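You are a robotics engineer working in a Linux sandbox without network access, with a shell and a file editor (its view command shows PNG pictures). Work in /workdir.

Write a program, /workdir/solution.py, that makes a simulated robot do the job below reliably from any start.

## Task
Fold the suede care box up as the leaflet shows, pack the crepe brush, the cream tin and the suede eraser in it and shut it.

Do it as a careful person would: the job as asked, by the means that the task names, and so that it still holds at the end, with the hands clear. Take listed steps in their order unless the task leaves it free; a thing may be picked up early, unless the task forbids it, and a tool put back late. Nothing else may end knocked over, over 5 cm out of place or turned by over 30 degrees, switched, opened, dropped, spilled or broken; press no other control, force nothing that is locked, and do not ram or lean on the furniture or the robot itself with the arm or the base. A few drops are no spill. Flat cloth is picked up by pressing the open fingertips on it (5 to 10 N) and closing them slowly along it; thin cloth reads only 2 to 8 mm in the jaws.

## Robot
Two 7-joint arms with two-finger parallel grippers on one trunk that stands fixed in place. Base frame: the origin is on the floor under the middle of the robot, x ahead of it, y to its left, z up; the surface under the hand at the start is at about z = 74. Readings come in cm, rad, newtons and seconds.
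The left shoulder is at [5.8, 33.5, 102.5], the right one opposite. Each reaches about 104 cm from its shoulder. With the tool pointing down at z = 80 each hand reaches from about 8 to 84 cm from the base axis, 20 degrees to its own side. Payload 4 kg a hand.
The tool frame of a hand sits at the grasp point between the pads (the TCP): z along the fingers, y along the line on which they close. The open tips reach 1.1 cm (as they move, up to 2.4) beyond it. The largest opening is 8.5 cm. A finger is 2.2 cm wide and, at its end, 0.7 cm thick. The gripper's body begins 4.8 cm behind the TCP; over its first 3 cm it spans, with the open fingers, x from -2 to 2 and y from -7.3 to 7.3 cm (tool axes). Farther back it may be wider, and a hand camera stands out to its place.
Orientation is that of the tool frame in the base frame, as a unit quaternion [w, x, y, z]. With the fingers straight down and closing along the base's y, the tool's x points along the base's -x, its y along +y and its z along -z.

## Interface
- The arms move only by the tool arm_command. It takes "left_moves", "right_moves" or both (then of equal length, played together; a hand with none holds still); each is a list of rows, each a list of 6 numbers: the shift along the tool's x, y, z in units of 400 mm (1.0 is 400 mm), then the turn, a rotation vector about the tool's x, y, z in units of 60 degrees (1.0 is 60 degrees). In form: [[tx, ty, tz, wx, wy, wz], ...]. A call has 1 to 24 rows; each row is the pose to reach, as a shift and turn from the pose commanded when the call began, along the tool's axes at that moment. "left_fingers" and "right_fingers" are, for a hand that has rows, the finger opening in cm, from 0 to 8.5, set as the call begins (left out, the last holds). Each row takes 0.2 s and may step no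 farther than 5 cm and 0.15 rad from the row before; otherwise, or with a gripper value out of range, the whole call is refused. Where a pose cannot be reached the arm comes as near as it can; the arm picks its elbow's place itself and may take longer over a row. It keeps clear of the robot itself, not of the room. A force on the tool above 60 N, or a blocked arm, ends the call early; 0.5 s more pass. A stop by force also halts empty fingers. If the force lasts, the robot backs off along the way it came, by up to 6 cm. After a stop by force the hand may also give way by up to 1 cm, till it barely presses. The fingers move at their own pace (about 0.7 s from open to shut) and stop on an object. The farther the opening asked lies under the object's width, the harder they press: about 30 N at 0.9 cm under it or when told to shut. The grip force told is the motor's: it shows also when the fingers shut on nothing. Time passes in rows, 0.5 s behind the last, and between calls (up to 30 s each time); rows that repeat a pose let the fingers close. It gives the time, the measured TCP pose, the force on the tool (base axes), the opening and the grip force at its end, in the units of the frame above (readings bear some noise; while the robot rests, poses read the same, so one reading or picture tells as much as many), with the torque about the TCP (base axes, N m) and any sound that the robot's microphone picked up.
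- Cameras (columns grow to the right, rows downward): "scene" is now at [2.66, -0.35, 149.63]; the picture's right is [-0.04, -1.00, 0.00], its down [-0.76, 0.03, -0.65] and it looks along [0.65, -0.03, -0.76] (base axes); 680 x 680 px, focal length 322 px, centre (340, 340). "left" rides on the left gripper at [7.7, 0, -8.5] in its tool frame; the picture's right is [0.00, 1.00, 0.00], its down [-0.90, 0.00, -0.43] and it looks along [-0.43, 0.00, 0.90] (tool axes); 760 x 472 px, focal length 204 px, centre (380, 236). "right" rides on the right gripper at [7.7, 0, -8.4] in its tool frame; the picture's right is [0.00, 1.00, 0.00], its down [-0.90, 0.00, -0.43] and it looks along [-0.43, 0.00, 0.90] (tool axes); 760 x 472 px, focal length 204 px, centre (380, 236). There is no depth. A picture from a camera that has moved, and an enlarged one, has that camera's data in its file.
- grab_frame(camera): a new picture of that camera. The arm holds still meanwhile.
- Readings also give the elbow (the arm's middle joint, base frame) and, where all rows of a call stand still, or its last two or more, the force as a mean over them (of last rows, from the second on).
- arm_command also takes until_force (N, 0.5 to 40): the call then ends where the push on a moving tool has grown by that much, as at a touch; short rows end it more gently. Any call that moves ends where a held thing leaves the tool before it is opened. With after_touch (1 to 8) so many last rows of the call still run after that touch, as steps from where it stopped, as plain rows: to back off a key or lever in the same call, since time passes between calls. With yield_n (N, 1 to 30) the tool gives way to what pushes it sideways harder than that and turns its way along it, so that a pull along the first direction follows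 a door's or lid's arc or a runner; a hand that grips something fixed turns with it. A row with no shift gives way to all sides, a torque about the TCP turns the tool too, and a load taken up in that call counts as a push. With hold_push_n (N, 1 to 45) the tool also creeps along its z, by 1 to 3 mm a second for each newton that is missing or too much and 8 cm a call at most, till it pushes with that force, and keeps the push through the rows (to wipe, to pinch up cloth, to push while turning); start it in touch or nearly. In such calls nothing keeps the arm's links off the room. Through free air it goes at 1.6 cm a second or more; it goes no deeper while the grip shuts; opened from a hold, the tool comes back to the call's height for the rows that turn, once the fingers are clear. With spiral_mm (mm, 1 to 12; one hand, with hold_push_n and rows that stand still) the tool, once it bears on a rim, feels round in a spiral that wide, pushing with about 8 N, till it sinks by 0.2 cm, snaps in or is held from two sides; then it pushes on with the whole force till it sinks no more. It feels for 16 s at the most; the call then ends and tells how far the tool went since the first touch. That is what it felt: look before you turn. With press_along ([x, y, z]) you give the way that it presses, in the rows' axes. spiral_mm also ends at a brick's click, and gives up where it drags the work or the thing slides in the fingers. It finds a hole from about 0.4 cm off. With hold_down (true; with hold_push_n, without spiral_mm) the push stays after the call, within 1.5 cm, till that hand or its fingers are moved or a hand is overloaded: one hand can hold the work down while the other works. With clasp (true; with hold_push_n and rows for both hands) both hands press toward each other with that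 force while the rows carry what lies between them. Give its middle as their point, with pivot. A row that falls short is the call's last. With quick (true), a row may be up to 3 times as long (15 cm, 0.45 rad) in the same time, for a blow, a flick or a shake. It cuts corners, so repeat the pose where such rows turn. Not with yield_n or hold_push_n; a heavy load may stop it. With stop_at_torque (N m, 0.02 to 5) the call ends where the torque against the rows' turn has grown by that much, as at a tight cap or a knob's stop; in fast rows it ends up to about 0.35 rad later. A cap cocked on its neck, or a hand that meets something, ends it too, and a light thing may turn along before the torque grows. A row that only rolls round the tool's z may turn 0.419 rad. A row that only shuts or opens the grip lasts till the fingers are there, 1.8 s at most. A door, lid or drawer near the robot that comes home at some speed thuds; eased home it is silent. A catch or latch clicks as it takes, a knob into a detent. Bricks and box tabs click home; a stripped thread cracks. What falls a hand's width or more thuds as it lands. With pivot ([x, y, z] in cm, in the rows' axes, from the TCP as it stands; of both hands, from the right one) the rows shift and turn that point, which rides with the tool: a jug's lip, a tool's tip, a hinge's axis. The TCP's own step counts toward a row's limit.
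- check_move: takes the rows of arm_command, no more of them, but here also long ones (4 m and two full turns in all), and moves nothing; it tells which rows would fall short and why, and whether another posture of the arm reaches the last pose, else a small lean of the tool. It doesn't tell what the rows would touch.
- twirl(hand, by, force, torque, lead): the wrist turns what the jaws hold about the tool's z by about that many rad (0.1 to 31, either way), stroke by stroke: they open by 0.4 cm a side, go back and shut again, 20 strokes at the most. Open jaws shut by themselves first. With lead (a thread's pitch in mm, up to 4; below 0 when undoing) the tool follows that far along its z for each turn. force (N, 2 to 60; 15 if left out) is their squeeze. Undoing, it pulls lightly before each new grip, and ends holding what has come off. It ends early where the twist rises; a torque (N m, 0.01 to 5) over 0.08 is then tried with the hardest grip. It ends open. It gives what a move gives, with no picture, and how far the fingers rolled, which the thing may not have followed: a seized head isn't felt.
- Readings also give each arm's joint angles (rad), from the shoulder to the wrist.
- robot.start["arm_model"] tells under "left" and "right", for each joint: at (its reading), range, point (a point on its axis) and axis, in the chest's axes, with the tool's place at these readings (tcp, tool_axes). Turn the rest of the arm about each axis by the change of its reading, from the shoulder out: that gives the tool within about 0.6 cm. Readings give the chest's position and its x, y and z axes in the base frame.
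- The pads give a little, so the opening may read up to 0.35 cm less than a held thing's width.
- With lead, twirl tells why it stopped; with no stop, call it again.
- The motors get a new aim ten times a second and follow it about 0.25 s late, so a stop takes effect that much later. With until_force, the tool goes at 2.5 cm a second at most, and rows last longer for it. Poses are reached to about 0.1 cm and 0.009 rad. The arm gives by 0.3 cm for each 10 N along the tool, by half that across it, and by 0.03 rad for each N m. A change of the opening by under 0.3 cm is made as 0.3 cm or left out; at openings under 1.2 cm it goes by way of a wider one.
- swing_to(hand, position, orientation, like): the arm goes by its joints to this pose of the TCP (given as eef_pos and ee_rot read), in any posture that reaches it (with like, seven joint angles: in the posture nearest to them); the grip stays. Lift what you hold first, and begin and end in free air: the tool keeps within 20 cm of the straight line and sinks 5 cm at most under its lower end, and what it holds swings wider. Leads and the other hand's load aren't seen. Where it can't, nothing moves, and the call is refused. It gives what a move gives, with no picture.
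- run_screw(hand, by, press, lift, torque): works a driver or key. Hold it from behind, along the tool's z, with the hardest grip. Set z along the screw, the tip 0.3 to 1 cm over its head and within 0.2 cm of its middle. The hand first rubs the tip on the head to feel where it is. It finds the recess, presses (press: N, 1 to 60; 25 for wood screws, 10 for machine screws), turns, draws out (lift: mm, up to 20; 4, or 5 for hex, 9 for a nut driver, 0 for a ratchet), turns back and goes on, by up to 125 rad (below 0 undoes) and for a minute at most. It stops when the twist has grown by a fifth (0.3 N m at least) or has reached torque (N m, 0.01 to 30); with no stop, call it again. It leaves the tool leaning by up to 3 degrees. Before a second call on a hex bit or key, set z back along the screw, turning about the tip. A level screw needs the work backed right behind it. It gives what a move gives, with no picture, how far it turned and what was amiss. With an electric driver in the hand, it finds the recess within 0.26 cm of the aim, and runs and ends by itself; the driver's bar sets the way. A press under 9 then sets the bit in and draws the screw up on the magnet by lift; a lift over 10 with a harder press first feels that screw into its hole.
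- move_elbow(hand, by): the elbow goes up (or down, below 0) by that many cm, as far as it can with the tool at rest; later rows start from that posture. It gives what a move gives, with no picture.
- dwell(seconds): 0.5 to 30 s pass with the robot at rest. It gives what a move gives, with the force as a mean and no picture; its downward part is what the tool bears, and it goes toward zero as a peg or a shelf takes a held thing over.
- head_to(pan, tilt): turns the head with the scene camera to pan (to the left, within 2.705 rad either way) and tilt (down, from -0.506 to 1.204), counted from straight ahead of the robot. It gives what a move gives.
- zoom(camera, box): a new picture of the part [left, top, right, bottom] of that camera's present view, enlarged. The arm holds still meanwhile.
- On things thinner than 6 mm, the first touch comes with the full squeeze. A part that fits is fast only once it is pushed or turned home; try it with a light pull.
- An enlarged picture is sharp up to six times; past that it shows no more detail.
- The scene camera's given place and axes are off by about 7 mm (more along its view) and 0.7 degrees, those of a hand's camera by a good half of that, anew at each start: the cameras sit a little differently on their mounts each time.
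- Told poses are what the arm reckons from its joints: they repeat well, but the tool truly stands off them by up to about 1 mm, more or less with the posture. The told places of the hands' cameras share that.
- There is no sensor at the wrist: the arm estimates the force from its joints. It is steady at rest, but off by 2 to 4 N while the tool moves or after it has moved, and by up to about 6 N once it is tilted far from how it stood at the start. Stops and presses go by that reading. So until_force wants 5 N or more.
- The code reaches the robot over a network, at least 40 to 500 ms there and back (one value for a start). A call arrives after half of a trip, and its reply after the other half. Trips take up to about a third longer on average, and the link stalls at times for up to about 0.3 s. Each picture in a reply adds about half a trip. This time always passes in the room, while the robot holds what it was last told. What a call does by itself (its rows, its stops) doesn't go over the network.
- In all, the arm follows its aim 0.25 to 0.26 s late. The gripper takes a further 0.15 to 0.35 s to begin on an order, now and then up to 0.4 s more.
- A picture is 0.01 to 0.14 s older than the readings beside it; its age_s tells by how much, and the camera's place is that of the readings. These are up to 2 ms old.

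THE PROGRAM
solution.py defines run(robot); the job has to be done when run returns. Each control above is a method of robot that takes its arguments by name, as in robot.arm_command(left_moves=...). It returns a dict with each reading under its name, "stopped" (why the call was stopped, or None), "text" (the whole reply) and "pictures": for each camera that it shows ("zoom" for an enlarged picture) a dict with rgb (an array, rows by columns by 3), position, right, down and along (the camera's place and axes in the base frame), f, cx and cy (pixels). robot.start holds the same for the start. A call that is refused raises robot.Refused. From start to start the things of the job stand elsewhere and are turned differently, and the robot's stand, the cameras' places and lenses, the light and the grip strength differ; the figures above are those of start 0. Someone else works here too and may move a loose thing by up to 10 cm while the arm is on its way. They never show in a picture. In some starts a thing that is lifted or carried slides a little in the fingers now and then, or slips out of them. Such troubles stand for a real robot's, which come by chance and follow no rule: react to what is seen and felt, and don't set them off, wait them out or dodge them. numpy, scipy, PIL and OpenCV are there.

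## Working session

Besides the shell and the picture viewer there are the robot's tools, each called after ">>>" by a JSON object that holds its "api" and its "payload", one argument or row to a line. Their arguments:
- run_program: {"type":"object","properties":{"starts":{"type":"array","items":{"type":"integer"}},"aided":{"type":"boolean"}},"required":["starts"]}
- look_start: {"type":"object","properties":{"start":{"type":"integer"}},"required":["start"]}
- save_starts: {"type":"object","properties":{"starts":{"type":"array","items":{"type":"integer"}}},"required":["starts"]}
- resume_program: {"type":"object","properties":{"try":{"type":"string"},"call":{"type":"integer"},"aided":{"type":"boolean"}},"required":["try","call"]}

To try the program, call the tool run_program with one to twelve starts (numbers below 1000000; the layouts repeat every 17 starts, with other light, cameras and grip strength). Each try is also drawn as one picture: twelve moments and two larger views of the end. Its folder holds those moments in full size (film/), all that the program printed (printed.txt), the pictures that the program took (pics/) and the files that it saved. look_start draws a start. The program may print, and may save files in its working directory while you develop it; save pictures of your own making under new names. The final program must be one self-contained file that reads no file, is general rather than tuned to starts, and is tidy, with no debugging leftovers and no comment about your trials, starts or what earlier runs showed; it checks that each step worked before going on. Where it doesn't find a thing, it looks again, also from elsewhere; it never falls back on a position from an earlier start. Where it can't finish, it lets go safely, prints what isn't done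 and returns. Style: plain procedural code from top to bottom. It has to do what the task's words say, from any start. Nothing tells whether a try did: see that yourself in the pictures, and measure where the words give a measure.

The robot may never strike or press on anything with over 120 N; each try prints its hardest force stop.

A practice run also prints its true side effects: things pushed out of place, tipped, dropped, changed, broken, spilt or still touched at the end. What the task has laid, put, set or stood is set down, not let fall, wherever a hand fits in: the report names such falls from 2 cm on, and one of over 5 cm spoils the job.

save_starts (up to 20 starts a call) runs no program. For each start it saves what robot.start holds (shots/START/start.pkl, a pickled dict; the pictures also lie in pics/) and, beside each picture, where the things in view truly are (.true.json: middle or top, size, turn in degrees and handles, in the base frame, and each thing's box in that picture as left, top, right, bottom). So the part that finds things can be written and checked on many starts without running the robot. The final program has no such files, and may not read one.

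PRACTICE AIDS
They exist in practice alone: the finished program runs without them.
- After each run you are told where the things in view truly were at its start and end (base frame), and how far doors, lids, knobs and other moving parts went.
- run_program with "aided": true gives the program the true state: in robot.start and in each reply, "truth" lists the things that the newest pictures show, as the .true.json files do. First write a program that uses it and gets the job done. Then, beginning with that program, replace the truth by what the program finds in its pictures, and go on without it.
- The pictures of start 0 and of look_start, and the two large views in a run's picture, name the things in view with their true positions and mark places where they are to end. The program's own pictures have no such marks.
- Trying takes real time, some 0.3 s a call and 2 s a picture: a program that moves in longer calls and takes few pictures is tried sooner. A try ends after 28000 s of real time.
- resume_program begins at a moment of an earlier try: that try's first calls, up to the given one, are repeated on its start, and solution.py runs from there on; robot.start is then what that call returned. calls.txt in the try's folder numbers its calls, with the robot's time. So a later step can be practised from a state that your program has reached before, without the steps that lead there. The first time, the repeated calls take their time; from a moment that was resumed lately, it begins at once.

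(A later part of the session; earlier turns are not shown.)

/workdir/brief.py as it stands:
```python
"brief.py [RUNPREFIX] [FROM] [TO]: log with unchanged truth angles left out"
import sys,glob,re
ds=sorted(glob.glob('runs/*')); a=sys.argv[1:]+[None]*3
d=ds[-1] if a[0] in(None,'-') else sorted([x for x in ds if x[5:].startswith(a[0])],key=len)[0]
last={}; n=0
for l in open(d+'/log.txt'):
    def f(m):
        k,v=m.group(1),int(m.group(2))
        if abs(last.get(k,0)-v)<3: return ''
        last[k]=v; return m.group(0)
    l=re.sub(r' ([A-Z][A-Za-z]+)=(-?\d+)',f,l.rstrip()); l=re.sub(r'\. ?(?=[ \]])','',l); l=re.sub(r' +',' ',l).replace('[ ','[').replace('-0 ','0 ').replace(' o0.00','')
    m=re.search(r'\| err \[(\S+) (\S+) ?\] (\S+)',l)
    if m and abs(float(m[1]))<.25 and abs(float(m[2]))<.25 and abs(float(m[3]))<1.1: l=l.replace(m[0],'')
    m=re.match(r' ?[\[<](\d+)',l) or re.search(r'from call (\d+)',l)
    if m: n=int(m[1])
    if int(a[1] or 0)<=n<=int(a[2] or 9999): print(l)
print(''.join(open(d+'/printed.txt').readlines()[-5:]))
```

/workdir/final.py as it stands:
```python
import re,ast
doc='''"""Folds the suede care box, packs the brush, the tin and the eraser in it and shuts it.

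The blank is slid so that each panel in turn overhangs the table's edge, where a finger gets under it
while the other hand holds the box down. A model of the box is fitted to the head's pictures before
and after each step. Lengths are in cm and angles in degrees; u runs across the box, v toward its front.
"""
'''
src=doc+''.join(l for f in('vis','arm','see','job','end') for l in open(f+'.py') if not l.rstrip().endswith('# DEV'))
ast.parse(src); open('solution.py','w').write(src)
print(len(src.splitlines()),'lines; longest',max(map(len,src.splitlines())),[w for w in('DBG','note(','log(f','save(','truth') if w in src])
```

```bash
cd /workdir; python3 final.py; python3 odd.py $(ls runs | grep ^079) | grep -v '^## [0-9]* [a-z ]*(from call [0-9]*)$' | cut -c1-125 | head -90; for d in runs/079*; do echo -n "$(grep -c 'seat:' $d/log.txt)/$(grep -c 'survey' $d/log.txt) "; done
```

```text
1104 lines; longest 120 []
===== runs/079_start2003
[25] look 1.00 d[1.7 -0.1 2.8] : 
[225] roll: WT=72 IW=101 | err [0.2 0.5] -0.1 tilt 1 | l [-0.9 7.5 1.3] F[-3 -4 -7] o1.48
[425] crepe brush 1.46 [54.7 -14.5 159] rel[-0.2 -4.1] err [0.4 -0.1] 4 z75.6 tilt0
[425] suede eraser 0.73 [88.6 -4.5 90] rel[26.4 19.2] err [35.3 -29.9] -14 z74.9 tilt0
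[465] suede eraser 1.46 [54.2 -8.3 156] rel[-3.2 1.3] err [0.7 -0.2] 1 z75.2 tilt0
[467] crepe brush 1.49 [54.7 -14.4 159] rel[-0.2 -4] err [0.3 -0] 4 z75.6 tilt0
[471] suede eraser 1.47 [54.2 -8.3 156] rel[-3.2 1.3] err [0.7 -0.2] 1 z75.2 tilt0
ALL DONE
===== runs/079_start2016
[408] crepe brush 1.46 [54.4 -14.7 159] rel[-0.1 -4.1] err [0.2 -0.1] 3 z75.6 tilt0
[408] suede eraser 0.72 [86.6 -26.1 168] rel[33.9 -0.9] err [30.8 -53.3] -59 z74.9 tilt0
 <419> stopped in row 2 (left hand): the held thing left the tool; the commanded pose is now the measured one
[442] suede eraser 0.73 [84.7 11.9 90] rel[16.3 32.8] err [28.9 -15.3] 43 z74.9 tilt0
 <454> stopped in row 7 (left hand): the held thing left the tool; the commanded pose is now the measured one
ALL DONE
===== runs/079_start2020
[26] look 0.99 d[1.8 -0.2 2.9] : 
[430] crepe brush 1.49 [55.4 -14.6 159] rel[0.1 -4] err [0.5 -0.1] 3 z75.6 tilt0
[430] suede eraser 0.77 [29.1 14.3 24] rel[-35.9 11.3] err [-24.2 -11.1] -80 z74.9 tilt0
[439] cream tin 0.89 [72.6 20.4 39] rel[1.1 35] err [-0.5 -0.2] 31 z75.1 tilt0
ALL DONE
===== runs/079_start2024
[404] crepe brush 1.39 [55.1 -27.4 153] rel[0.5 -4.4] err [0.5 -0.5] -2 z75.6 tilt0
[404] cream tin 0.52 [83.8 -21.1 150] rel[23.9 13.4] err [-3.4 -32.3] 5 z75.1 tilt0
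[414] nudged [-3 3 0]:  | l [11.5 45.2 2.8] F[1 -1 7]
[458] suede eraser 1.37 [54 -20.8 153] rel[-3.3 1.1] err [0.6 -0.4] -2 z75.2 tilt0
[460] crepe brush 1.41 [55.1 -27.5 153] rel[0.5 -4.5] err [0.5 -0.6] -1 z75.6 tilt0
[464] suede eraser 1.37 [53.8 -20.7 153] rel[-3.5 1.1] err [0.4 -0.3] -2 z75.2 tilt0
ALL DONE
===== runs/079_start2025
[405] crepe brush 1.48 [55.1 -16 159] rel[0.4 -3.9] err [0.7 -0.2] 4 z75.6 tilt0
ALL DONE
===== runs/079_start2032
[404] nudged [-9 8 0]:  | l [7.9 29.3 3.2] F[9 -3 3]
[427] suede eraser 0.73 [54.5 18.3 111] rel[-15.4 29.1] err [1.4 -0.6] -90 z74.9 tilt0
[427] cream tin 0.25 [53 -17.6 -3] rel[-1.8 -4.2] err [-16.4 -43.5] 46 z75.1 tilt0
ALL DONE
===== runs/079_start2047
[16] suede eraser 1.49 [67.7 20.5 153] rel[-3.5 26.7] err [-0.2 -0.1] 2 z74.9 tilt0
[373] suede eraser 1.48 [67.6 20.5 153] rel[-7.5 31.1] err [-0.3 -0.1] 2 z74.9 tilt0
[380] nudged [-10 7 0]:  | l [1.7 46.1 3.3] F[4 0 5]
[385] suede eraser 1.49 [67.6 20.5 153] rel[-7.5 31.1] err [-0.3 -0.1] 2 z74.9 tilt0
[403] crepe brush 1.42 [59.7 -14.3 159] rel[-0.1 -3.8] err [0.2 0.1] 3 z75.6 tilt0
[405] suede eraser 1.49 [67.7 20.5 153] rel[-7.4 31.2] err [-0.2 -0.1] 2 z74.9 tilt0
[425] suede eraser 1.49 [67.7 20.5 153] rel[-7.4 31.2] err [-0.2 -0.1] 2 z74.9 tilt0
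[443] suede eraser 1.40 [59.3 -8.3 156] rel[-3 1.5] err [0.4 -0] 2 z75.2 tilt0
[445] crepe brush 1.23 [60 -14.5 159] rel[0.2 -3.8] err [0.5 -0.1] 4 z75.6 tilt0
[449] suede eraser 1.40 [59.3 -8.3 156] rel[-3 1.5] err [0.4 -0] 2 z75.2 tilt0
ALL DONE
===== runs/079_start2061
[400] nudged [-4 4 0]:  | l [12 33.6 3.2] F[1 -4 5]
[423] crepe brush 1.47 [59.6 -14.5 159] rel[0.1 -3.7] err [0.6 -0] 3 z75.6 tilt0
[423] cream tin 0.62 [95.2 2.1 87] rel[25.1 26.6] err [26.9 -23.1] 89 z75.1 tilt0
ALL DONE
===== runs/079_start2067
[411] crepe brush 1.48 [54.2 -14.3 159] rel[-0.5 -3.8] err [0.1 0.1] 4 z75.6 tilt0
[411] suede eraser 0.64 [28.9 16.9 18] rel[-36.8 13.3] err [-26.9 -10.3] -29 z74.9 tilt0
[431] suede eraser 0.85 [86.7 13.6 6] rel[16.6 35.5] err [30.9 -13.6] -41 z74.9 tilt0
[453] crepe brush 1.49 [54.2 -14.4 156] rel[-0.5 -3.9] err [0.1 0.1] 2 z75.6 tilt0
ALL DONE
===== runs/079_start2078
[398] nudged [-4 4 0]:  | l [12.1 33.6 3.2] F[3 -4 6]
[421] crepe brush 1.49 [59.7 -14.5 159] rel[0.2 -3.7] err [0.3 0.1] 3 z75.6 tilt0
[421] cream tin 0.62 [95.3 2.3 129] rel[25 26.9] err [27 -22.9] -49 z75.1 tilt0
[474] crepe brush 1.47 [60 -14.8 156] rel[0.6 -3.8] err [0.7 -0.1] 3 z75.6 tilt0
ALL DONE
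===== runs/079_start2089
[403] nudged [-24 4 0]:  | l [-5.7 38 3.2] F[3 -2 6]
[426] crepe brush 1.49 [54.3 -21.9 156] rel[-0.2 -4.1] err [-0.1 -0.1] 1 z75.6 tilt0
ALL DONE
===== runs/079_start2091
ALL DONE
1/1 1/1 1/1 1/1 1/1 1/1 1/1 1/1 1/1 1/1 1/1 1/1 
```

```bash
cd /workdir && cmp solution.py old/v8/solution_final.py && python3 -m pyflakes solution.py 2>&1 | head; grep -nE 'open\(|truth|DEV|DBG|print\(' solution.py
```

```text
python3.13: No module named pyflakes
1101:            print(f'Stopped, as {trouble}. Not done:', '; '.join(what for what, *_ in STEPS[done:]))
1104:    print('The box is folded, packed and shut.')
```

>>> {"api": "run_program", "payload": {
  "starts": [300001,300019,300038,300056,300075,300095,300113,300131,300151,300159,300178,300186]
}}

```text
start 300001: the program ran to its end; ended at 1224 s after 480 calls; force stops 0; side effects: none; picture: runs/080_start300001/film.png
truly, at the start (base frame, cm): suede care box middle [63.0, -13.6, 74.1], turned -178.0 degrees; crepe brush middle [66.3, 24.7, 75.3], turned -1.0 degrees; suede care box inside top [63.0, -13.8, 74.3], turned -178.0 degrees; cream tin middle [63.1, 11.5, 75.1], turned 102.0 degrees; suede eraser middle [53.3, 9.9, 74.9], turned 9.0 degrees; suede care box right side middle [51.8, -14.0, 74.1], turned to -0.0 degrees (shut 90.0, open 0.0); suede care box right back ear middle [52.1, -24.1, 74.1], turned to 0.0 degrees (shut 90.0, open 0.0); suede care box right front ear middle [51.5, -3.7, 74.1], turned to -0.0 degrees (shut 90.0, open 0.0); suede care box back wall middle [63.3, -23.9, 74.1], turned to -0.0 degrees (shut 90.0, open 0.0); suede care box front wall middle [62.7, -3.4, 74.1], turned to -0.0 degrees (shut 90.0, open 0.0); suede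 care box wall top middle [62.6, -0.5, 74.1], turned to -0.0 degrees (shut 90.0, open 0.0); suede care box right lid wing middle [53.4, -34.2, 74.1], turned to 0.0 degrees (shut 90.0, open 0.0); suede care box inner wall middle [62.5, 2.3, 74.1], turned to -0.0 degrees (shut 90.0, open 0.0); suede care box lid middle [63.6, -33.6, 74.1], turned to 0.0 degrees (shut 90.0, open 0.0); suede care box left side middle [74.2, -13.3, 74.1], turned to -0.0 degrees (shut 90.0, open 0.0); suede care box left back ear middle [74.5, -23.5, 74.1], turned to 0.0 degrees (shut 90.0, open 0.0)
truly, at the end (base frame, cm): suede care box middle [56.6, -12.2, 74.1], turned 155.0 degrees; crepe brush middle [54.6, -15.9, 75.6], turned -26.0 degrees; suede care box inside top [56.6, -12.4, 74.3], turned 155.0 degrees; cream tin middle [60.6, -11.8, 75.4], turned 124.0 degrees; suede eraser middle [54.1, -9.8, 75.2], turned -26.0 degrees; suede care box back wall middle [53.3, -19.2, 76.7], turned to 87.8 degrees (shut 90.0, open 0.0); suede care box right back ear middle [48.3, -16.4, 76.7], turned to 90.1 degrees (shut 90.0, open 0.0)
truly, parts that move: suede care box right side turns from 90 (shut) to 0 (open) degrees: -0 at the start, -0 to 145.7 on the way, 90.4 at the end; suede care box right back ear turns from 90 (shut) to 0 (open) degrees: 0 at the start, -26.7 to 153.8 on the way, 90.1 at the end; suede care box right front ear turns from 90 (shut) to 0 (open) degrees: -0 at the start, -26.8 to 142.1 on the way, 89.6 at the end; suede care box back wall turns from 90 (shut) to 0 (open) degrees: -0 at the start, -0.7 to 90.5 on the way, 87.8 at the end; suede care box front wall turns from 90 (shut) to 0 (open) degrees: -0 at the start, -0 to 90.8 on the way, 89.5 at the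 end; suede care box wall top turns from 90 (shut) to 0 (open) degrees: -0 at the start, -0 to 98.5 on the way, 93.9 at the end; suede care box right lid wing turns from 90 (shut) to 0 (open) degrees: 0 at the start, 0 to 156.1 on the way, 93.5 at the end; suede care box inner wall turns from 90 (shut) to 0 (open) degrees: -0 at the start, -0 to 108.9 on the way, 85.3 at the end
The box is folded, packed and shut.

start 300019: the program ran to its end; ended at 1327 s after 503 calls; force stops 0; side effects: none; picture: runs/080_start300019/film.png
truly, at the start (base frame, cm): suede care box middle [63.2, -21.4, 74.1], turned 168.0 degrees; crepe brush middle [49.4, 13.2, 75.3], turned -159.0 degrees; suede care box inside top [63.2, -21.5, 74.3], turned 168.0 degrees; cream tin middle [62.3, 4.0, 75.1], turned 90.0 degrees; suede eraser middle [51.6, 1.5, 74.9], turned -59.0 degrees; suede care box right back ear middle [50.2, -29.0, 74.1], turned to 0.0 degrees (shut 90.0, open 0.0); suede care box back wall middle [61.1, -31.4, 74.1], turned to -0.0 degrees (shut 90.0, open 0.0); suede care box right lid wing middle [49.1, -39.0, 74.1], turned to 0.0 degrees (shut 90.0, open 0.0); suede care box right side middle [52.3, -19.0, 74.1], turned to -0.0 degrees (shut 90.0, open 0.0); suede care box lid middle [59.1, -40.8, 74.1], turned to 0.0 degrees (shut 90.0, open 0.0); suede care box left back ear middle [72.1, -33.7, 74.1], turned to 0.0 degrees (shut 90.0, open 0.0); suede care box left lid wing middle [68.9, -43.3, 74.1], turned to 0.0 degrees (shut 90.0, open 0.0); suede care box lid flap middle [57.1, -49.9, 74.1], turned to 0.0 degrees (shut 90.0, open 0.0); suede care box left side middle [74.2, -23.7, 74.1], turned to -0.0 degrees (shut 90.0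, open 0.0); suede care box right front ear middle [54.4, -9.0, 74.1], turned to -0.0 degrees (shut 90.0, open 0.0); suede care box front wall middle [65.4, -11.4, 74.1], turned to -0.0 degrees (shut 90.0, open 0.0)
truly, at the end (base frame, cm): suede care box middle [51.6, -20.8, 74.1], turned 155.0 degrees; crepe brush middle [49.5, -24.5, 75.6], turned 155.0 degrees; suede eraser middle [48.6, -18.1, 75.2], turned -26.0 degrees; suede care box back wall middle [48.3, -27.8, 76.7], turned to 87.8 degrees (shut 90.0, open 0.0); suede care box right back ear middle [43.2, -25.0, 76.7], turned to 90.1 degrees (shut 90.0, open 0.0); suede care box lid middle [51.3, -21.4, 79.0], turned to 94.3 degrees (shut 90.0, open 0.0); suede care box right lid wing middle [44.1, -17.8, 77.0], turned to 95.7 degrees (shut 90.0, open 0.0); suede care box right side middle [43.7, -17.1, 76.7], turned to 90.4 degrees (shut 90.0, open 0.0); suede care box left lid wing middle [58.6, -24.6, 77.0], turned to 96.1 degrees (shut 90.0, open 0.0); suede care box left side middle [59.4, -24.4, 76.7], turned to 89.9 degrees (shut 90.0, open 0.0)
truly, parts that move: suede care box right back ear turns from 90 (shut) to 0 (open) degrees: 0 at the start, -27 to 153.9 on the way, 90.1 at the end; suede care box back wall turns from 90 (shut) to 0 (open) degrees: -0 at the start, -0.2 to 90.5 on the way, 87.8 at the end; suede care box right lid wing turns from 90 (shut) to 0 (open) degrees: 0 at the start, 0 to 159.6 on the way, 95.7 at the end; suede care box right side turns from 90 (shut) to 0 (open) degrees: -0 at the start, -0 to 145.8 on the way, 90.4 at the end; suede care box lid turns from 90 (shut) to 0 (open) degrees: 0 at the start, -0.8 to 94.3 on the way, 94.3 at the end; suede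 care box left back ear turns from 90 (shut) to 0 (open) degrees: 0 at the start, -40.2 to 158.1 on the way, 91.2 at the end; suede care box left lid wing turns from 90 (shut) to 0 (open) degrees: 0 at the start, 0 to 160.2 on the way, 96.1 at the end; suede care box lid flap turns from 90 (shut) to 0 (open) degrees: 0 at the start, 0 to 116.3 on the way, 85.4 at the end
The box is folded, packed and shut.

start 300038: the program ran to its end; ended at 1288 s after 501 calls; force stops 0; side effects: none; picture: runs/080_start300038/film.png
truly, at the start (base frame, cm): suede care box middle [69.9, -14.6, 74.1], turned 148.0 degrees; crepe brush middle [70.3, 25.2, 75.3], turned -11.0 degrees; suede care box inside top [69.8, -14.7, 74.3], turned 148.0 degrees; cream tin middle [54.0, 21.1, 75.1], turned -64.0 degrees; suede eraser middle [58.0, 2.9, 74.9], turned 80.0 degrees; suede care box right back ear middle [55.0, -17.3, 74.1], turned to 0.0 degrees (shut 90.0, open 0.0); suede care box right lid wing middle [50.6, -26.4, 74.1], turned to 0.0 degrees (shut 90.0, open 0.0); suede care box right side middle [60.3, -8.7, 74.1], turned to -0.0 degrees (shut 90.0, open 0.0); suede care box back wall middle [64.5, -23.3, 74.1], turned to -0.0 degrees (shut 90.0, open 0.0); suede care box lid middle [59.4, -31.5, 74.1], turned to 0.0 degrees (shut 90.0, open 0.0); suede care box right front ear middle [65.7, 0.1, 74.1], turned to -0.0 degrees (shut 90.0, open 0.0); suede care box lid flap middle [54.6, -39.4, 74.1], turned to 0.0 degrees (shut 90.0, open 0.0)
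truly, at the end (base frame, cm): suede care box middle [56.7, -18.3, 74.1], turned 155.0 degrees; suede eraser middle [53.9, -15.5, 75.2], turned 154.0 degrees; suede care box right back ear middle [48.4, -22.5, 76.7], turned to 90.1 degrees (shut 90.0, open 0.0); suede care box back wall middle [53.5, -25.3, 76.7], turned to 87.7 degrees (shut 90.0, open 0.0)
truly, parts that move: suede care box right back ear turns from 90 (shut) to 0 (open) degrees: 0 at the start, -27.4 to 158 on the way, 90.1 at the end; suede care box right lid wing turns from 90 (shut) to 0 (open) degrees: 0 at the start, 0 to 159.4 on the way, 95.5 at the end; suede care box right side turns from 90 (shut) to 0 (open) degrees: -0 at the start, -0 to 146 on the way, 90.6 at the end; suede care box back wall turns from 90 (shut) to 0 (open) degrees: -0 at the start, -1.1 to 90.5 on the way, 87.7 at the end; suede care box lid turns from 90 (shut) to 0 (open) degrees: 0 at the start, -0.8 to 94.7 on the way, 94.7 at the end; suede care box right front ear turns from 90 (shut) to 0 (open) degrees: -0 at the start, -27.4 to 140.4 on the way, 89.6 at the end; suede care box lid flap turns from 90 (shut) to 0 (open) degrees: 0 at the start, 0 to 116 on the way, 85 at the end; suede care box front wall turns from 90 (shut) to 0 (open) degrees: -0 at the start, -0 to 90.9 on the way, 89.5 at the end
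The box is folded, packed and shut.

start 300056: the program ran to its end; ended at 1328 s after 515 calls; force stops 0; side effects: none; picture: runs/080_start300056/film.png
truly, at the start (base frame, cm): suede care box middle [57.7, -1.5, 74.1], turned 167.0 degrees; crepe brush middle [74.8, 19.2, 75.3], turned -165.0 degrees; suede care box inside top [57.7, -1.6, 74.3], turned 167.0 degrees; cream tin middle [67.6, 29.5, 75.1], turned 36.0 degrees; suede eraser middle [82.0, -2.2, 74.9], turned 172.0 degrees; suede care box back wall middle [55.5, -11.5, 74.1], turned to -0.0 degrees (shut 90.0, open 0.0); suede care box lid middle [53.3, -20.9, 74.1], turned to -0.0 degrees (shut 90.0, open 0.0); suede care box right lid wing middle [43.4, -19.0, 74.1], turned to 0.0 degrees (shut 90.0, open 0.0); suede care box right back ear middle [44.5, -8.9, 74.1], turned to 0.0 degrees (shut 90.0, open 0.0); suede care box left lid wing middle [63.2, -23.5, 74.1], turned to 0.0 degrees (shut 90.0, open 0.0); suede care box inner wall middle [61.2, 14.1, 74.1], turned to -0.0 degrees (shut 90.0, open 0.0); suede care box lid flap middle [51.3, -29.9, 74.1], turned to 0.0 degrees (shut 90.0, open 0.0); suede care box left back ear middle [66.4, -13.9, 74.1], turned to 0.0 degrees (shut 90.0, open 0.0); suede care box wall top middle [60.6, 11.3, 74.1], turned to -0.0 degrees (shut 90.0, open 0.0); suede care box right front ear middle [49.0, 11.0, 74.1], turned to -0.0 degrees (shut 90.0, open 0.0); suede care box right side middle [46.8, 1.0, 74.1], turned to -0.0 degrees (shut 90.0, open 0.0)
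truly, at the end (base frame, cm): suede care box middle [56.6, -17.0, 74.1], turned 155.0 degrees; suede eraser middle [53.7, -14.3, 75.2], turned 156.0 degrees; suede care box right back ear middle [48.3, -21.2, 76.7], turned to 90.0 degrees (shut 90.0, open 0.0); suede care box back wall middle [53.3, -24.1, 76.7], turned to 87.7 degrees (shut 90.0, open 0.0); pincushion middle [59.0, -76.0, 75.5], turned -90.0 degrees
truly, parts that move: suede care box back wall turns from 90 (shut) to 0 (open) degrees: -0 at the start, -0.7 to 90.5 on the way, 87.7 at the end; suede care box lid turns from 90 (shut) to 0 (open) degrees: -0 at the start, -0.9 to 94.2 on the way, 94.2 at the end; suede care box right lid wing turns from 90 (shut) to 0 (open) degrees: 0 at the start, 0 to 158.4 on the way, 94.9 at the end; suede care box right back ear turns from 90 (shut) to 0 (open) degrees: 0 at the start, -34.6 to 154.4 on the way, 90 at the end; suede care box left lid wing turns from 90 (shut) to 0 (open) degrees: 0 at the start, 0 to 159.2 on the way, 95.5 at the end; suede care box inner wall turns from 90 (shut) to 0 (open) degrees: -0 at the start, -0 to 108.7 on the way, 85.3 at the end; suede care box lid flap turns from 90 (shut) to 0 (open) degrees: 0 at the start, 0 to 119.5 on the way, 85.6 at the end; suede care box left back ear turns from 90 (shut) to 0 (open) degrees: 0 at the start, -30.3 to 154 on the way, 89.9 at the end
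The box is folded, packed and shut.

start 300075: the program ran to its end; ended at 1391 s after 482 calls; force stops 0; side effects: none; picture: runs/080_start300075/film.png
truly, at the start (base frame, cm): suede care box middle [66.2, -25.7, 74.1], turned 166.0 degrees; crepe brush middle [65.3, 2.9, 75.3], turned 103.0 degrees; suede care box inside top [66.2, -25.9, 74.3], turned 166.0 degrees; cream tin middle [51.8, 3.8, 75.1], turned -150.0 degrees; suede eraser middle [56.9, 15.4, 74.9], turned -91.0 degrees; suede care box right side middle [55.4, -23.0, 74.1], turned to -0.0 degrees (shut 90.0, open 0.0); suede care box right back ear middle [52.9, -32.8, 74.1], turned to 0.0 degrees (shut 90.0, open 0.0); suede care box right front ear middle [57.9, -13.0, 74.1], turned to -0.0 degrees (shut 90.0, open 0.0); suede care box back wall middle [63.7, -35.6, 74.1], turned to -0.0 degrees (shut 90.0, open 0.0); suede care box right lid wing middle [51.4, -42.9, 74.1], turned to 0.0 degrees (shut 90.0, open 0.0); suede care box front wall middle [68.7, -15.8, 74.1], turned to -0.0 degrees (shut 90.0, open 0.0); suede care box wall top middle [69.4, -13.0, 74.1], turned to -0.0 degrees (shut 90.0, open 0.0); suede care box lid middle [61.4, -45.0, 74.1], turned to 0.0 degrees (shut 90.0, open 0.0); suede care box inner wall middle [70.1, -10.2, 74.1], turned to -0.0 degrees (shut 90.0, open 0.0); suede care box left side middle [77.1, -28.4, 74.1], turned to -0.0 degrees (shut 90.0, open 0.0); suede care box left back ear middle [74.6, -38.3, 74.1], turned to 0.0 degrees (shut 90.0, open 0.0)
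truly, at the end (base frame, cm): suede care box middle [56.6, -17.6, 74.1], turned 155.0 degrees; suede eraser middle [53.9, -14.8, 75.2], turned -26.0 degrees; suede care box right back ear middle [48.3, -21.8, 76.7], turned to 90.8 degrees (shut 90.0, open 0.0); suede care box back wall middle [53.3, -24.6, 76.7], turned to 87.8 degrees (shut 90.0, open 0.0)
truly, parts that move: suede care box right side turns from 90 (shut) to 0 (open) degrees: -0 at the start, -0 to 146.5 on the way, 90.8 at the end; suede care box right back ear turns from 90 (shut) to 0 (open) degrees: 0 at the start, -27.9 to 159.1 on the way, 90.8 at the end; suede care box right front ear turns from 90 (shut) to 0 (open) degrees: -0 at the start, -27.9 to 141.7 on the way, 89.6 at the end; suede care box back wall turns from 90 (shut) to 0 (open) degrees: -0 at the start, -1 to 90.6 on the way, 87.8 at the end; suede care box right lid wing turns from 90 (shut) to 0 (open) degrees: 0 at the start, 0 to 155.8 on the way, 93.3 at the end; suede care box front wall turns from 90 (shut) to 0 (open) degrees: -0 at the start, -0 to 90.5 on the way, 89.5 at the end; suede care box wall top turns from 90 (shut) to 0 (open) degrees: -0 at the start, -0 to 98.4 on the way, 93.3 at the end; suede care box lid turns from 90 (shut) to 0 (open) degrees: 0 at the start, -0.9 to 94.5 on the way, 94.5 at the end
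The box is folded, packed and shut.

start 300095: the program ran to its end; ended at 1273 s after 476 calls; force stops 0; side effects: none; picture: runs/080_start300095/film.png
truly, at the start (base frame, cm): suede care box middle [64.7, -22.1, 74.1], turned -157.0 degrees; crepe brush middle [86.1, 10.1, 75.3], turned 164.0 degrees; suede care box inside top [64.8, -22.2, 74.3], turned -157.0 degrees; cream tin middle [67.8, 19.2, 75.1], turned 83.0 degrees; suede eraser middle [62.5, 7.9, 74.9], turned -145.0 degrees; suede care box right side middle [54.4, -26.4, 74.1], turned to -0.0 degrees (shut 90.0, open 0.0); suede care box right front ear middle [50.4, -16.9, 74.1], turned to -0.0 degrees (shut 90.0, open 0.0); suede care box right back ear middle [58.3, -35.8, 74.1], turned to 0.0 degrees (shut 90.0, open 0.0); suede care box front wall middle [60.8, -12.7, 74.1], turned to -0.0 degrees (shut 90.0, open 0.0); suede care box wall top middle [59.7, -10.0, 74.1], turned to -0.0 degrees (shut 90.0, open 0.0); suede care box back wall middle [68.7, -31.5, 74.1], turned to -0.0 degrees (shut 90.0, open 0.0); suede care box inner wall middle [58.6, -7.4, 74.1], turned to -0.0 degrees (shut 90.0, open 0.0); suede care box right lid wing middle [63.2, -44.7, 74.1], turned to 0.0 degrees (shut 90.0, open 0.0); suede care box lid middle [72.4, -40.5, 74.1], turned to 0.0 degrees (shut 90.0, open 0.0); suede care box left side middle [75.1, -17.8, 74.1], turned to -0.0 degrees (shut 90.0, open 0.0); suede care box left front ear middle [71.1, -8.3, 74.1], turned to -0.0 degrees (shut 90.0, open 0.0)
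truly, at the end (base frame, cm): suede care box middle [61.6, -13.8, 74.1], turned 155.0 degrees; cream tin middle [65.4, -13.3, 75.4], turned 99.0 degrees; suede eraser middle [59.1, -11.3, 75.2], turned 155.0 degrees
truly, parts that move: suede care box right side turns from 90 (shut) to 0 (open) degrees: -0 at the start, -0 to 146 on the way, 90.5 at the end; suede care box right front ear turns from 90 (shut) to 0 (open) degrees: -0 at the start, -27.4 to 140.8 on the way, 89.6 at the end; suede care box right back ear turns from 90 (shut) to 0 (open) degrees: 0 at the start, -27.3 to 152.4 on the way, 90.3 at the end; suede care box front wall turns from 90 (shut) to 0 (open) degrees: -0 at the start, -0 to 90.8 on the way, 89.5 at the end; suede care box wall top turns from 90 (shut) to 0 (open) degrees: -0 at the start, -0 to 98.1 on the way, 93.8 at the end; suede care box back wall turns from 90 (shut) to 0 (open) degrees: -0 at the start, -1.3 to 90.5 on the way, 87.7 at the end; suede care box inner wall turns from 90 (shut) to 0 (open) degrees: -0 at the start, -0 to 109.7 on the way, 85.4 at the end; suede care box right lid wing turns from 90 (shut) to 0 (open) degrees: 0 at the start, 0 to 157.6 on the way, 94.4 at the end
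The box is folded, packed and shut.

start 300113: the program ran to its end; ended at 1396 s after 483 calls; force stops 0; side effects: none; picture: runs/080_start300113/film.png
truly, at the start (base frame, cm): suede care box middle [64.5, 4.1, 74.1], turned 179.0 degrees; crepe brush middle [79.9, 33.8, 75.3], turned 84.0 degrees; suede care box inside top [64.5, 3.9, 74.3], turned 179.0 degrees; cream tin middle [71.2, 30.6, 75.1], turned 43.0 degrees; suede eraser middle [62.8, 28.4, 74.9], turned -54.0 degrees; suede care box right back ear middle [53.1, -5.8, 74.1], turned to 0.0 degrees (shut 90.0, open 0.0); suede care box right side middle [53.3, 4.4, 74.1], turned to -0.0 degrees (shut 90.0, open 0.0); suede care box right lid wing middle [53.9, -15.9, 74.1], turned to 0.0 degrees (shut 90.0, open 0.0); suede care box back wall middle [64.3, -6.1, 74.1], turned to -0.0 degrees (shut 90.0, open 0.0); suede care box lid middle [64.0, -15.8, 74.1], turned to 0.0 degrees (shut 90.0, open 0.0); suede care box right front ear middle [53.5, 14.6, 74.1], turned to -0.0 degrees (shut 90.0, open 0.0); suede care box inner wall middle [64.9, 20.0, 74.1], turned to -0.0 degrees (shut 90.0, open 0.0); suede care box lid flap middle [63.8, -25.1, 74.1], turned to 0.0 degrees (shut 90.0, open 0.0); suede care box wall top middle [64.8, 17.2, 74.1], turned to -0.0 degrees (shut 90.0, open 0.0); suede care box front wall middle [64.7, 14.3, 74.1], turned to -0.0 degrees (shut 90.0, open 0.0); suede care box left back ear middle [75.4, -6.4, 74.1], turned to 0.0 degrees (shut 90.0, open 0.0)
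truly, at the end (base frame, cm): suede care box middle [61.8, -10.9, 74.1], turned 155.0 degrees; suede eraser middle [58.7, -8.1, 75.2], turned -25.0 degrees; pincushion middle [64.0, -71.0, 75.5], turned -90.0 degrees
truly, parts that move: suede care box right back ear turns from 90 (shut) to 0 (open) degrees: 0 at the start, -27.9 to 156.3 on the way, 90.2 at the end; suede care box right side turns from 90 (shut) to 0 (open) degrees: -0 at the start, -0 to 146.5 on the way, 91.3 at the end; suede care box right lid wing turns from 90 (shut) to 0 (open) degrees: 0 at the start, 0 to 155.7 on the way, 93.2 at the end; suede care box back wall turns from 90 (shut) to 0 (open) degrees: -0 at the start, -1.5 to 90.6 on the way, 87.7 at the end; suede care box lid turns from 90 (shut) to 0 (open) degrees: 0 at the start, -1.3 to 94.1 on the way, 94.1 at the end; suede care box right front ear turns from 90 (shut) to 0 (open) degrees: -0 at the start, -27.9 to 142.5 on the way, 89.6 at the end; suede care box inner wall turns from 90 (shut) to 0 (open) degrees: -0 at the start, -0 to 109.5 on the way, 85.4 at the end; suede care box lid flap turns from 90 (shut) to 0 (open) degrees: 0 at the start, 0 to 116.4 on the way, 85.7 at the end
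The box is folded, packed and shut.

start 300131: the program ran to its end; ended at 1378 s after 494 calls; force stops 0; side effects: none; picture: runs/080_start300131/film.png
truly, at the start (base frame, cm): suede care box middle [57.7, -23.8, 74.1], turned -179.0 degrees; crepe brush middle [55.0, 2.6, 75.3], turned 91.0 degrees; suede care box inside top [57.7, -24.0, 74.3], turned -179.0 degrees; cream tin middle [82.7, 5.9, 75.1], turned -2.0 degrees; suede eraser middle [64.2, 5.3, 74.9], turned -16.0 degrees; suede care box right side middle [46.5, -24.0, 74.1], turned to -0.0 degrees (shut 90.0, open 0.0); suede care box right back ear middle [46.7, -34.2, 74.1], turned to 0.0 degrees (shut 90.0, open 0.0); suede care box back wall middle [57.9, -34.0, 74.1], turned to -0.0 degrees (shut 90.0, open 0.0); suede care box right front ear middle [46.3, -13.8, 74.1], turned to -0.0 degrees (shut 90.0, open 0.0); suede care box front wall middle [57.5, -13.6, 74.1], turned to -0.0 degrees (shut 90.0, open 0.0); suede care box right lid wing middle [47.9, -44.2, 74.1], turned to 0.0 degrees (shut 90.0, open 0.0); suede care box wall top middle [57.4, -10.7, 74.1], turned to -0.0 degrees (shut 90.0, open 0.0); suede care box lid middle [58.1, -43.7, 74.1], turned to 0.0 degrees (shut 90.0, open 0.0); suede care box inner wall middle [57.4, -7.8, 74.1], turned to -0.0 degrees (shut 90.0, open 0.0); suede care box left side middle [68.9, -23.6, 74.1], turned to -0.0 degrees (shut 90.0, open 0.0); suede care box left back ear middle [69.1, -33.8, 74.1], turned to 0.0 degrees (shut 90.0, open 0.0)
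truly, at the end (base frame, cm): suede care box middle [56.6, -21.4, 74.1], turned 155.0 degrees; suede eraser middle [53.8, -18.5, 75.2], turned -25.0 degrees; suede care box right back ear middle [48.4, -25.6, 76.7], turned to 90.4 degrees (shut 90.0, open 0.0); suede care box back wall middle [53.4, -28.5, 76.7], turned to 87.7 degrees (shut 90.0, open 0.0); suede care box lid middle [56.4, -22.0, 79.0], turned to 94.1 degrees (shut 90.0, open 0.0); suede care box right lid wing middle [49.1, -18.5, 77.1], turned to 94.4 degrees (shut 90.0, open 0.0); suede care box right side middle [48.8, -17.8, 76.7], turned to 90.5 degrees (shut 90.0, open 0.0)
truly, parts that move: suede care box right side turns from 90 (shut) to 0 (open) degrees: -0 at the start, -0 to 146.8 on the way, 90.5 at the end; suede care box right back ear turns from 90 (shut) to 0 (open) degrees: 0 at the start, -27.9 to 156.3 on the way, 90.4 at the end; suede care box back wall turns from 90 (shut) to 0 (open) degrees: -0 at the start, -1 to 90.6 on the way, 87.7 at the end; suede care box right front ear turns from 90 (shut) to 0 (open) degrees: -0 at the start, -27.9 to 142.4 on the way, 89.6 at the end; suede care box front wall turns from 90 (shut) to 0 (open) degrees: -0 at the start, -0 to 90.5 on the way, 89.5 at the end; suede care box right lid wing turns from 90 (shut) to 0 (open) degrees: 0 at the start, 0 to 157.6 on the way, 94.4 at the end; suede care box wall top turns from 90 (shut) to 0 (open) degrees: -0 at the start, -0 to 98.4 on the way, 93.9 at the end; suede care box lid turns from 90 (shut) to 0 (open) degrees: 0 at the start, -0.9 to 94.1 on the way, 94.1 at the end
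The box is folded, packed and shut.

start 300151: the program ran to its end; ended at 1250 s after 484 calls; force stops 0; side effects: none; picture: runs/080_start300151/film.png
truly, at the start (base frame, cm): suede care box middle [65.9, -22.9, 74.1], turned -159.0 degrees; crepe brush middle [72.9, 4.4, 75.3], turned 167.0 degrees; suede care box inside top [65.9, -23.0, 74.3], turned -159.0 degrees; cream tin middle [66.6, 17.1, 75.1], turned 52.0 degrees; suede eraser middle [57.5, 9.9, 74.9], turned 78.0 degrees; suede care box inner wall middle [60.1, -8.0, 74.1], turned to -0.0 degrees (shut 90.0, open 0.0); suede care box right front ear middle [51.7, -17.4, 74.1], turned to -0.0 degrees (shut 90.0, open 0.0); suede care box wall top middle [61.1, -10.6, 74.1], turned to -0.0 degrees (shut 90.0, open 0.0); suede care box right side middle [55.4, -26.9, 74.1], turned to -0.0 degrees (shut 90.0, open 0.0); suede care box front wall middle [62.2, -13.3, 74.1], turned to -0.0 degrees (shut 90.0, open 0.0); suede care box left front ear middle [72.6, -9.2, 74.1], turned to -0.0 degrees (shut 90.0, open 0.0); suede care box right back ear middle [59.1, -36.4, 74.1], turned to 0.0 degrees (shut 90.0, open 0.0)
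truly, at the end (base frame, cm): suede care box middle [61.5, -13.5, 74.1], turned 155.0 degrees; suede eraser middle [58.5, -10.9, 75.2], turned 155.0 degrees
truly, parts that move: suede care box inner wall turns from 90 (shut) to 0 (open) degrees: -0 at the start, -0 to 109.6 on the way, 87.1 at the end; suede care box right front ear turns from 90 (shut) to 0 (open) degrees: -0 at the start, -28.1 to 141.9 on the way, 89.6 at the end; suede care box wall top turns from 90 (shut) to 0 (open) degrees: -0 at the start, -0 to 98.1 on the way, 92.1 at the end; suede care box right side turns from 90 (shut) to 0 (open) degrees: -0 at the start, -0 to 146.8 on the way, 91.5 at the end; suede care box front wall turns from 90 (shut) to 0 (open) degrees: -0 at the start, -0 to 90.9 on the way, 89.5 at the end; suede care box left front ear turns from 90 (shut) to 0 (open) degrees: -0 at the start, -27.9 to 143.3 on the way, 89.6 at the end; suede care box right back ear turns from 90 (shut) to 0 (open) degrees: 0 at the start, -28 to 153.6 on the way, 89.9 at the end; suede care box right lid wing turns from 90 (shut) to 0 (open) degrees: 0 at the start, 0 to 156 on the way, 93.4 at the end
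The box is folded, packed and shut.

start 300159: the program ran to its end; ended at 1206 s after 479 calls; force stops 0; side effects: none; picture: runs/080_start300159/film.png
truly, at the start (base frame, cm): suede care box middle [64.2, -6.2, 74.1], turned 165.0 degrees; crepe brush middle [90.8, 24.3, 75.3], turned 52.0 degrees; suede care box inside top [64.1, -6.4, 74.3], turned 165.0 degrees; cream tin middle [77.8, 16.7, 75.1], turned 68.0 degrees; suede eraser middle [67.9, 20.6, 74.9], turned 151.0 degrees; suede care box right lid wing middle [49.0, -23.1, 74.1], turned to 0.0 degrees (shut 90.0, open 0.0); suede care box right back ear middle [50.7, -13.1, 74.1], turned to 0.0 degrees (shut 90.0, open 0.0); suede care box lid middle [58.9, -25.5, 74.1], turned to -0.0 degrees (shut 90.0, open 0.0); suede care box back wall middle [61.5, -16.1, 74.1], turned to -0.0 degrees (shut 90.0, open 0.0); suede care box right side middle [53.3, -3.3, 74.1], turned to -0.0 degrees (shut 90.0, open 0.0); suede care box lid flap middle [56.5, -34.4, 74.1], turned to 0.0 degrees (shut 90.0, open 0.0); suede care box left lid wing middle [68.6, -28.4, 74.1], turned to 0.0 degrees (shut 90.0, open 0.0); suede care box left back ear middle [72.3, -19.0, 74.1], turned to 0.0 degrees (shut 90.0, open 0.0); suede care box left side middle [75.0, -9.2, 74.1], turned to -0.0 degrees (shut 90.0, open 0.0); suede care box right front ear middle [56.0, 6.6, 74.1], turned to -0.0 degrees (shut 90.0, open 0.0); suede care box front wall middle [66.8, 3.6, 74.1], turned to -0.0 degrees (shut 90.0, open 0.0)
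truly, at the end (base frame, cm): suede care box middle [61.1, -11.1, 74.1], turned 155.0 degrees; suede eraser middle [58.2, -8.6, 75.2], turned 154.0 degrees; pincushion middle [64.0, -71.0, 75.5], turned -90.0 degrees
truly, parts that move: suede care box right lid wing turns from 90 (shut) to 0 (open) degrees: 0 at the start, 0 to 157.3 on the way, 94.2 at the end; suede care box right back ear turns from 90 (shut) to 0 (open) degrees: 0 at the start, -27.9 to 154.5 on the way, 90.1 at the end; suede care box lid turns from 90 (shut) to 0 (open) degrees: -0 at the start, -1.2 to 94.2 on the way, 94.2 at the end; suede care box back wall turns from 90 (shut) to 0 (open) degrees: -0 at the start, -1.4 to 90.5 on the way, 87.7 at the end; suede care box right side turns from 90 (shut) to 0 (open) degrees: -0 at the start, -0 to 146.6 on the way, 90.9 at the end; suede care box lid flap turns from 90 (shut) to 0 (open) degrees: 0 at the start, 0 to 117.8 on the way, 85.6 at the end; suede care box left lid wing turns from 90 (shut) to 0 (open) degrees: 0 at the start, 0 to 156.7 on the way, 93.8 at the end; suede care box left back ear turns from 90 (shut) to 0 (open) degrees: 0 at the start, -27.9 to 156.4 on the way, 92.7 at the end
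The box is folded, packed and shut.

start 300178: the program ran to its end; ended at 1328 s after 499 calls; force stops 0; side effects: none; picture: runs/080_start300178/film.png
truly, at the start (base frame, cm): suede care box middle [61.3, -15.5, 74.1], turned -178.0 degrees; crepe brush middle [83.7, 2.4, 75.3], turned 105.0 degrees; suede care box inside top [61.3, -15.6, 74.3], turned -178.0 degrees; cream tin middle [69.4, 25.9, 75.1], turned 131.0 degrees; suede eraser middle [53.1, 18.9, 74.9], turned -159.0 degrees; suede care box right back ear middle [50.5, -26.0, 74.1], turned to 0.0 degrees (shut 90.0, open 0.0); suede care box right side middle [50.1, -15.8, 74.1], turned to -0.0 degrees (shut 90.0, open 0.0); suede care box back wall middle [61.7, -25.7, 74.1], turned to -0.0 degrees (shut 90.0, open 0.0); suede care box right lid wing middle [51.8, -36.0, 74.1], turned to 0.0 degrees (shut 90.0, open 0.0); suede care box inner wall middle [60.8, 0.5, 74.1], turned to -0.0 degrees (shut 90.0, open 0.0); suede care box right front ear middle [49.8, -5.6, 74.1], turned to -0.0 degrees (shut 90.0, open 0.0); suede care box lid middle [62.0, -35.4, 74.1], turned to 0.0 degrees (shut 90.0, open 0.0); suede care box wall top middle [60.9, -2.4, 74.1], turned to -0.0 degrees (shut 90.0, open 0.0); suede care box front wall middle [61.0, -5.3, 74.1], turned to -0.0 degrees (shut 90.0, open 0.0); suede care box left back ear middle [72.8, -25.3, 74.1], turned to 0.0 degrees (shut 90.0, open 0.0); suede care box left side middle [72.5, -15.1, 74.1], turned to -0.0 degrees (shut 90.0, open 0.0)
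truly, at the end (base frame, cm): suede care box middle [56.5, -14.9, 74.1], turned 155.0 degrees; suede eraser middle [53.7, -12.0, 75.2], turned 155.0 degrees; suede care box back wall middle [53.2, -21.9, 76.7], turned to 87.8 degrees (shut 90.0, open 0.0); suede care box right back ear middle [48.2, -19.1, 76.7], turned to 90.1 degrees (shut 90.0, open 0.0)
truly, parts that move: suede care box right back ear turns from 90 (shut) to 0 (open) degrees: 0 at the start, -26.5 to 156.3 on the way, 90.1 at the end; suede care box right side turns from 90 (shut) to 0 (open) degrees: -0 at the start, -0 to 145.7 on the way, 90.5 at the end; suede care box back wall turns from 90 (shut) to 0 (open) degrees: -0 at the start, -0.2 to 90.5 on the way, 87.8 at the end; suede care box right lid wing turns from 90 (shut) to 0 (open) degrees: 0 at the start, 0 to 158.8 on the way, 95.2 at the end; suede care box inner wall turns from 90 (shut) to 0 (open) degrees: -0 at the start, -0 to 108.9 on the way, 86.6 at the end; suede care box right front ear turns from 90 (shut) to 0 (open) degrees: -0 at the start, -26.5 to 140.5 on the way, 89.6 at the end; suede care box lid turns from 90 (shut) to 0 (open) degrees: 0 at the start, -0.8 to 94.8 on the way, 94.7 at the end; suede care box wall top turns from 90 (shut) to 0 (open) degrees: -0 at the start, -0 to 98.2 on the way, 92.6 at the end
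The box is folded, packed and shut.

start 300186: the program ran to its end; ended at 1223 s after 481 calls; force stops 0; side effects: none; picture: runs/080_start300186/film.png
truly, at the start (base frame, cm): suede care box middle [64.2, -14.9, 74.1], turned 179.0 degrees; crepe brush middle [79.6, 18.8, 75.3], turned 26.0 degrees; suede care box inside top [64.2, -15.0, 74.3], turned 179.0 degrees; cream tin middle [74.6, 9.2, 75.1], turned 177.0 degrees; suede eraser middle [63.7, 20.8, 74.9], turned -138.0 degrees; suede care box right side middle [52.9, -14.7, 74.1], turned to -0.0 degrees (shut 90.0, open 0.0); suede care box right back ear middle [52.8, -24.9, 74.1], turned to 0.0 degrees (shut 90.0, open 0.0); suede care box right front ear middle [53.1, -4.5, 74.1], turned to -0.0 degrees (shut 90.0, open 0.0); suede care box inner wall middle [64.4, 1.1, 74.1], turned to -0.0 degrees (shut 90.0, open 0.0); suede care box right lid wing middle [53.7, -35.0, 74.1], turned to 0.0 degrees (shut 90.0, open 0.0); suede care box back wall middle [64.0, -25.1, 74.1], turned to -0.0 degrees (shut 90.0, open 0.0); suede care box front wall middle [64.3, -4.6, 74.1], turned to -0.0 degrees (shut 90.0, open 0.0); suede care box wall top middle [64.3, -1.7, 74.1], turned to -0.0 degrees (shut 90.0, open 0.0); suede care box lid middle [63.9, -34.8, 74.1], turned to 0.0 degrees (shut 90.0, open 0.0); suede care box left side middle [75.4, -15.0, 74.1], turned to -0.0 degrees (shut 90.0, open 0.0)
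truly, at the end (base frame, cm): suede care box middle [55.9, -11.4, 74.1], turned 156.0 degrees; suede eraser middle [53.3, -9.3, 75.2], turned 155.0 degrees; suede care box back wall middle [52.8, -18.5, 76.7], turned to 87.8 degrees (shut 90.0, open 0.0)
truly, parts that move: suede care box right side turns from 90 (shut) to 0 (open) degrees: -0 at the start, -0 to 146.4 on the way, 90.7 at the end; suede care box right back ear turns from 90 (shut) to 0 (open) degrees: 0 at the start, -27.9 to 151.1 on the way, 89.5 at the end; suede care box right front ear turns from 90 (shut) to 0 (open) degrees: -0 at the start, -27.9 to 142 on the way, 89.6 at the end; suede care box inner wall turns from 90 (shut) to 0 (open) degrees: -0 at the start, -0 to 108.6 on the way, 85.3 at the end; suede care box right lid wing turns from 90 (shut) to 0 (open) degrees: 0 at the start, 0 to 158.6 on the way, 94.9 at the end; suede care box back wall turns from 90 (shut) to 0 (open) degrees: -0 at the start, -1 to 90.5 on the way, 87.8 at the end; suede care box front wall turns from 90 (shut) to 0 (open) degrees: -0 at the start, -0 to 90.8 on the way, 89.5 at the end; suede care box wall top turns from 90 (shut) to 0 (open) degrees: -0 at the start, -0 to 98.5 on the way, 93.9 at the end
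The box is folded, packed and shut.
```

```bash
cd /workdir && cmp solution.py old/v8/solution_final.py && echo same && wc -l solution.py && ls -d runs/080* && ls runs/080_start300001 | head -20 && ls runs/080_start300001/film && for d in runs/080*; do echo $d $(wc -l < $d/calls.txt) "$(cat $d/printed.txt | tail -3 | tr '\n' ' ')"; done
```

```text
same
1104 solution.py
runs/080_start300001
runs/080_start300019
runs/080_start300038
runs/080_start300056
runs/080_start300075
runs/080_start300095
runs/080_start300113
runs/080_start300131
runs/080_start300151
runs/080_start300159
runs/080_start300178
runs/080_start300186
calls.txt
film
film.png
pics
printed.txt
solution.py
00_0s.png
01_44s.png
02_82s.png
03_121s.png
04_172s.png
05_276s.png
06_390s.png
07_543s.png
08_750s.png
09_894s.png
10_1070s.png
11_1224s.png
runs/080_start300001 480 The box is folded, packed and shut. 
runs/080_start300019 503 The box is folded, packed and shut. 
runs/080_start300038 501 The box is folded, packed and shut. 
runs/080_start300056 515 The box is folded, packed and shut. 
runs/080_start300075 482 The box is folded, packed and shut. 
runs/080_start300095 476 The box is folded, packed and shut. 
runs/080_start300113 483 The box is folded, packed and shut. 
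runs/080_start300131 494 The box is folded, packed and shut. 
runs/080_start300151 484 The box is folded, packed and shut. 
runs/080_start300159 479 The box is folded, packed and shut. 
runs/080_start300178 499 The box is folded, packed and shut. 
runs/080_start300186 481 The box is folded, packed and shut. 
```

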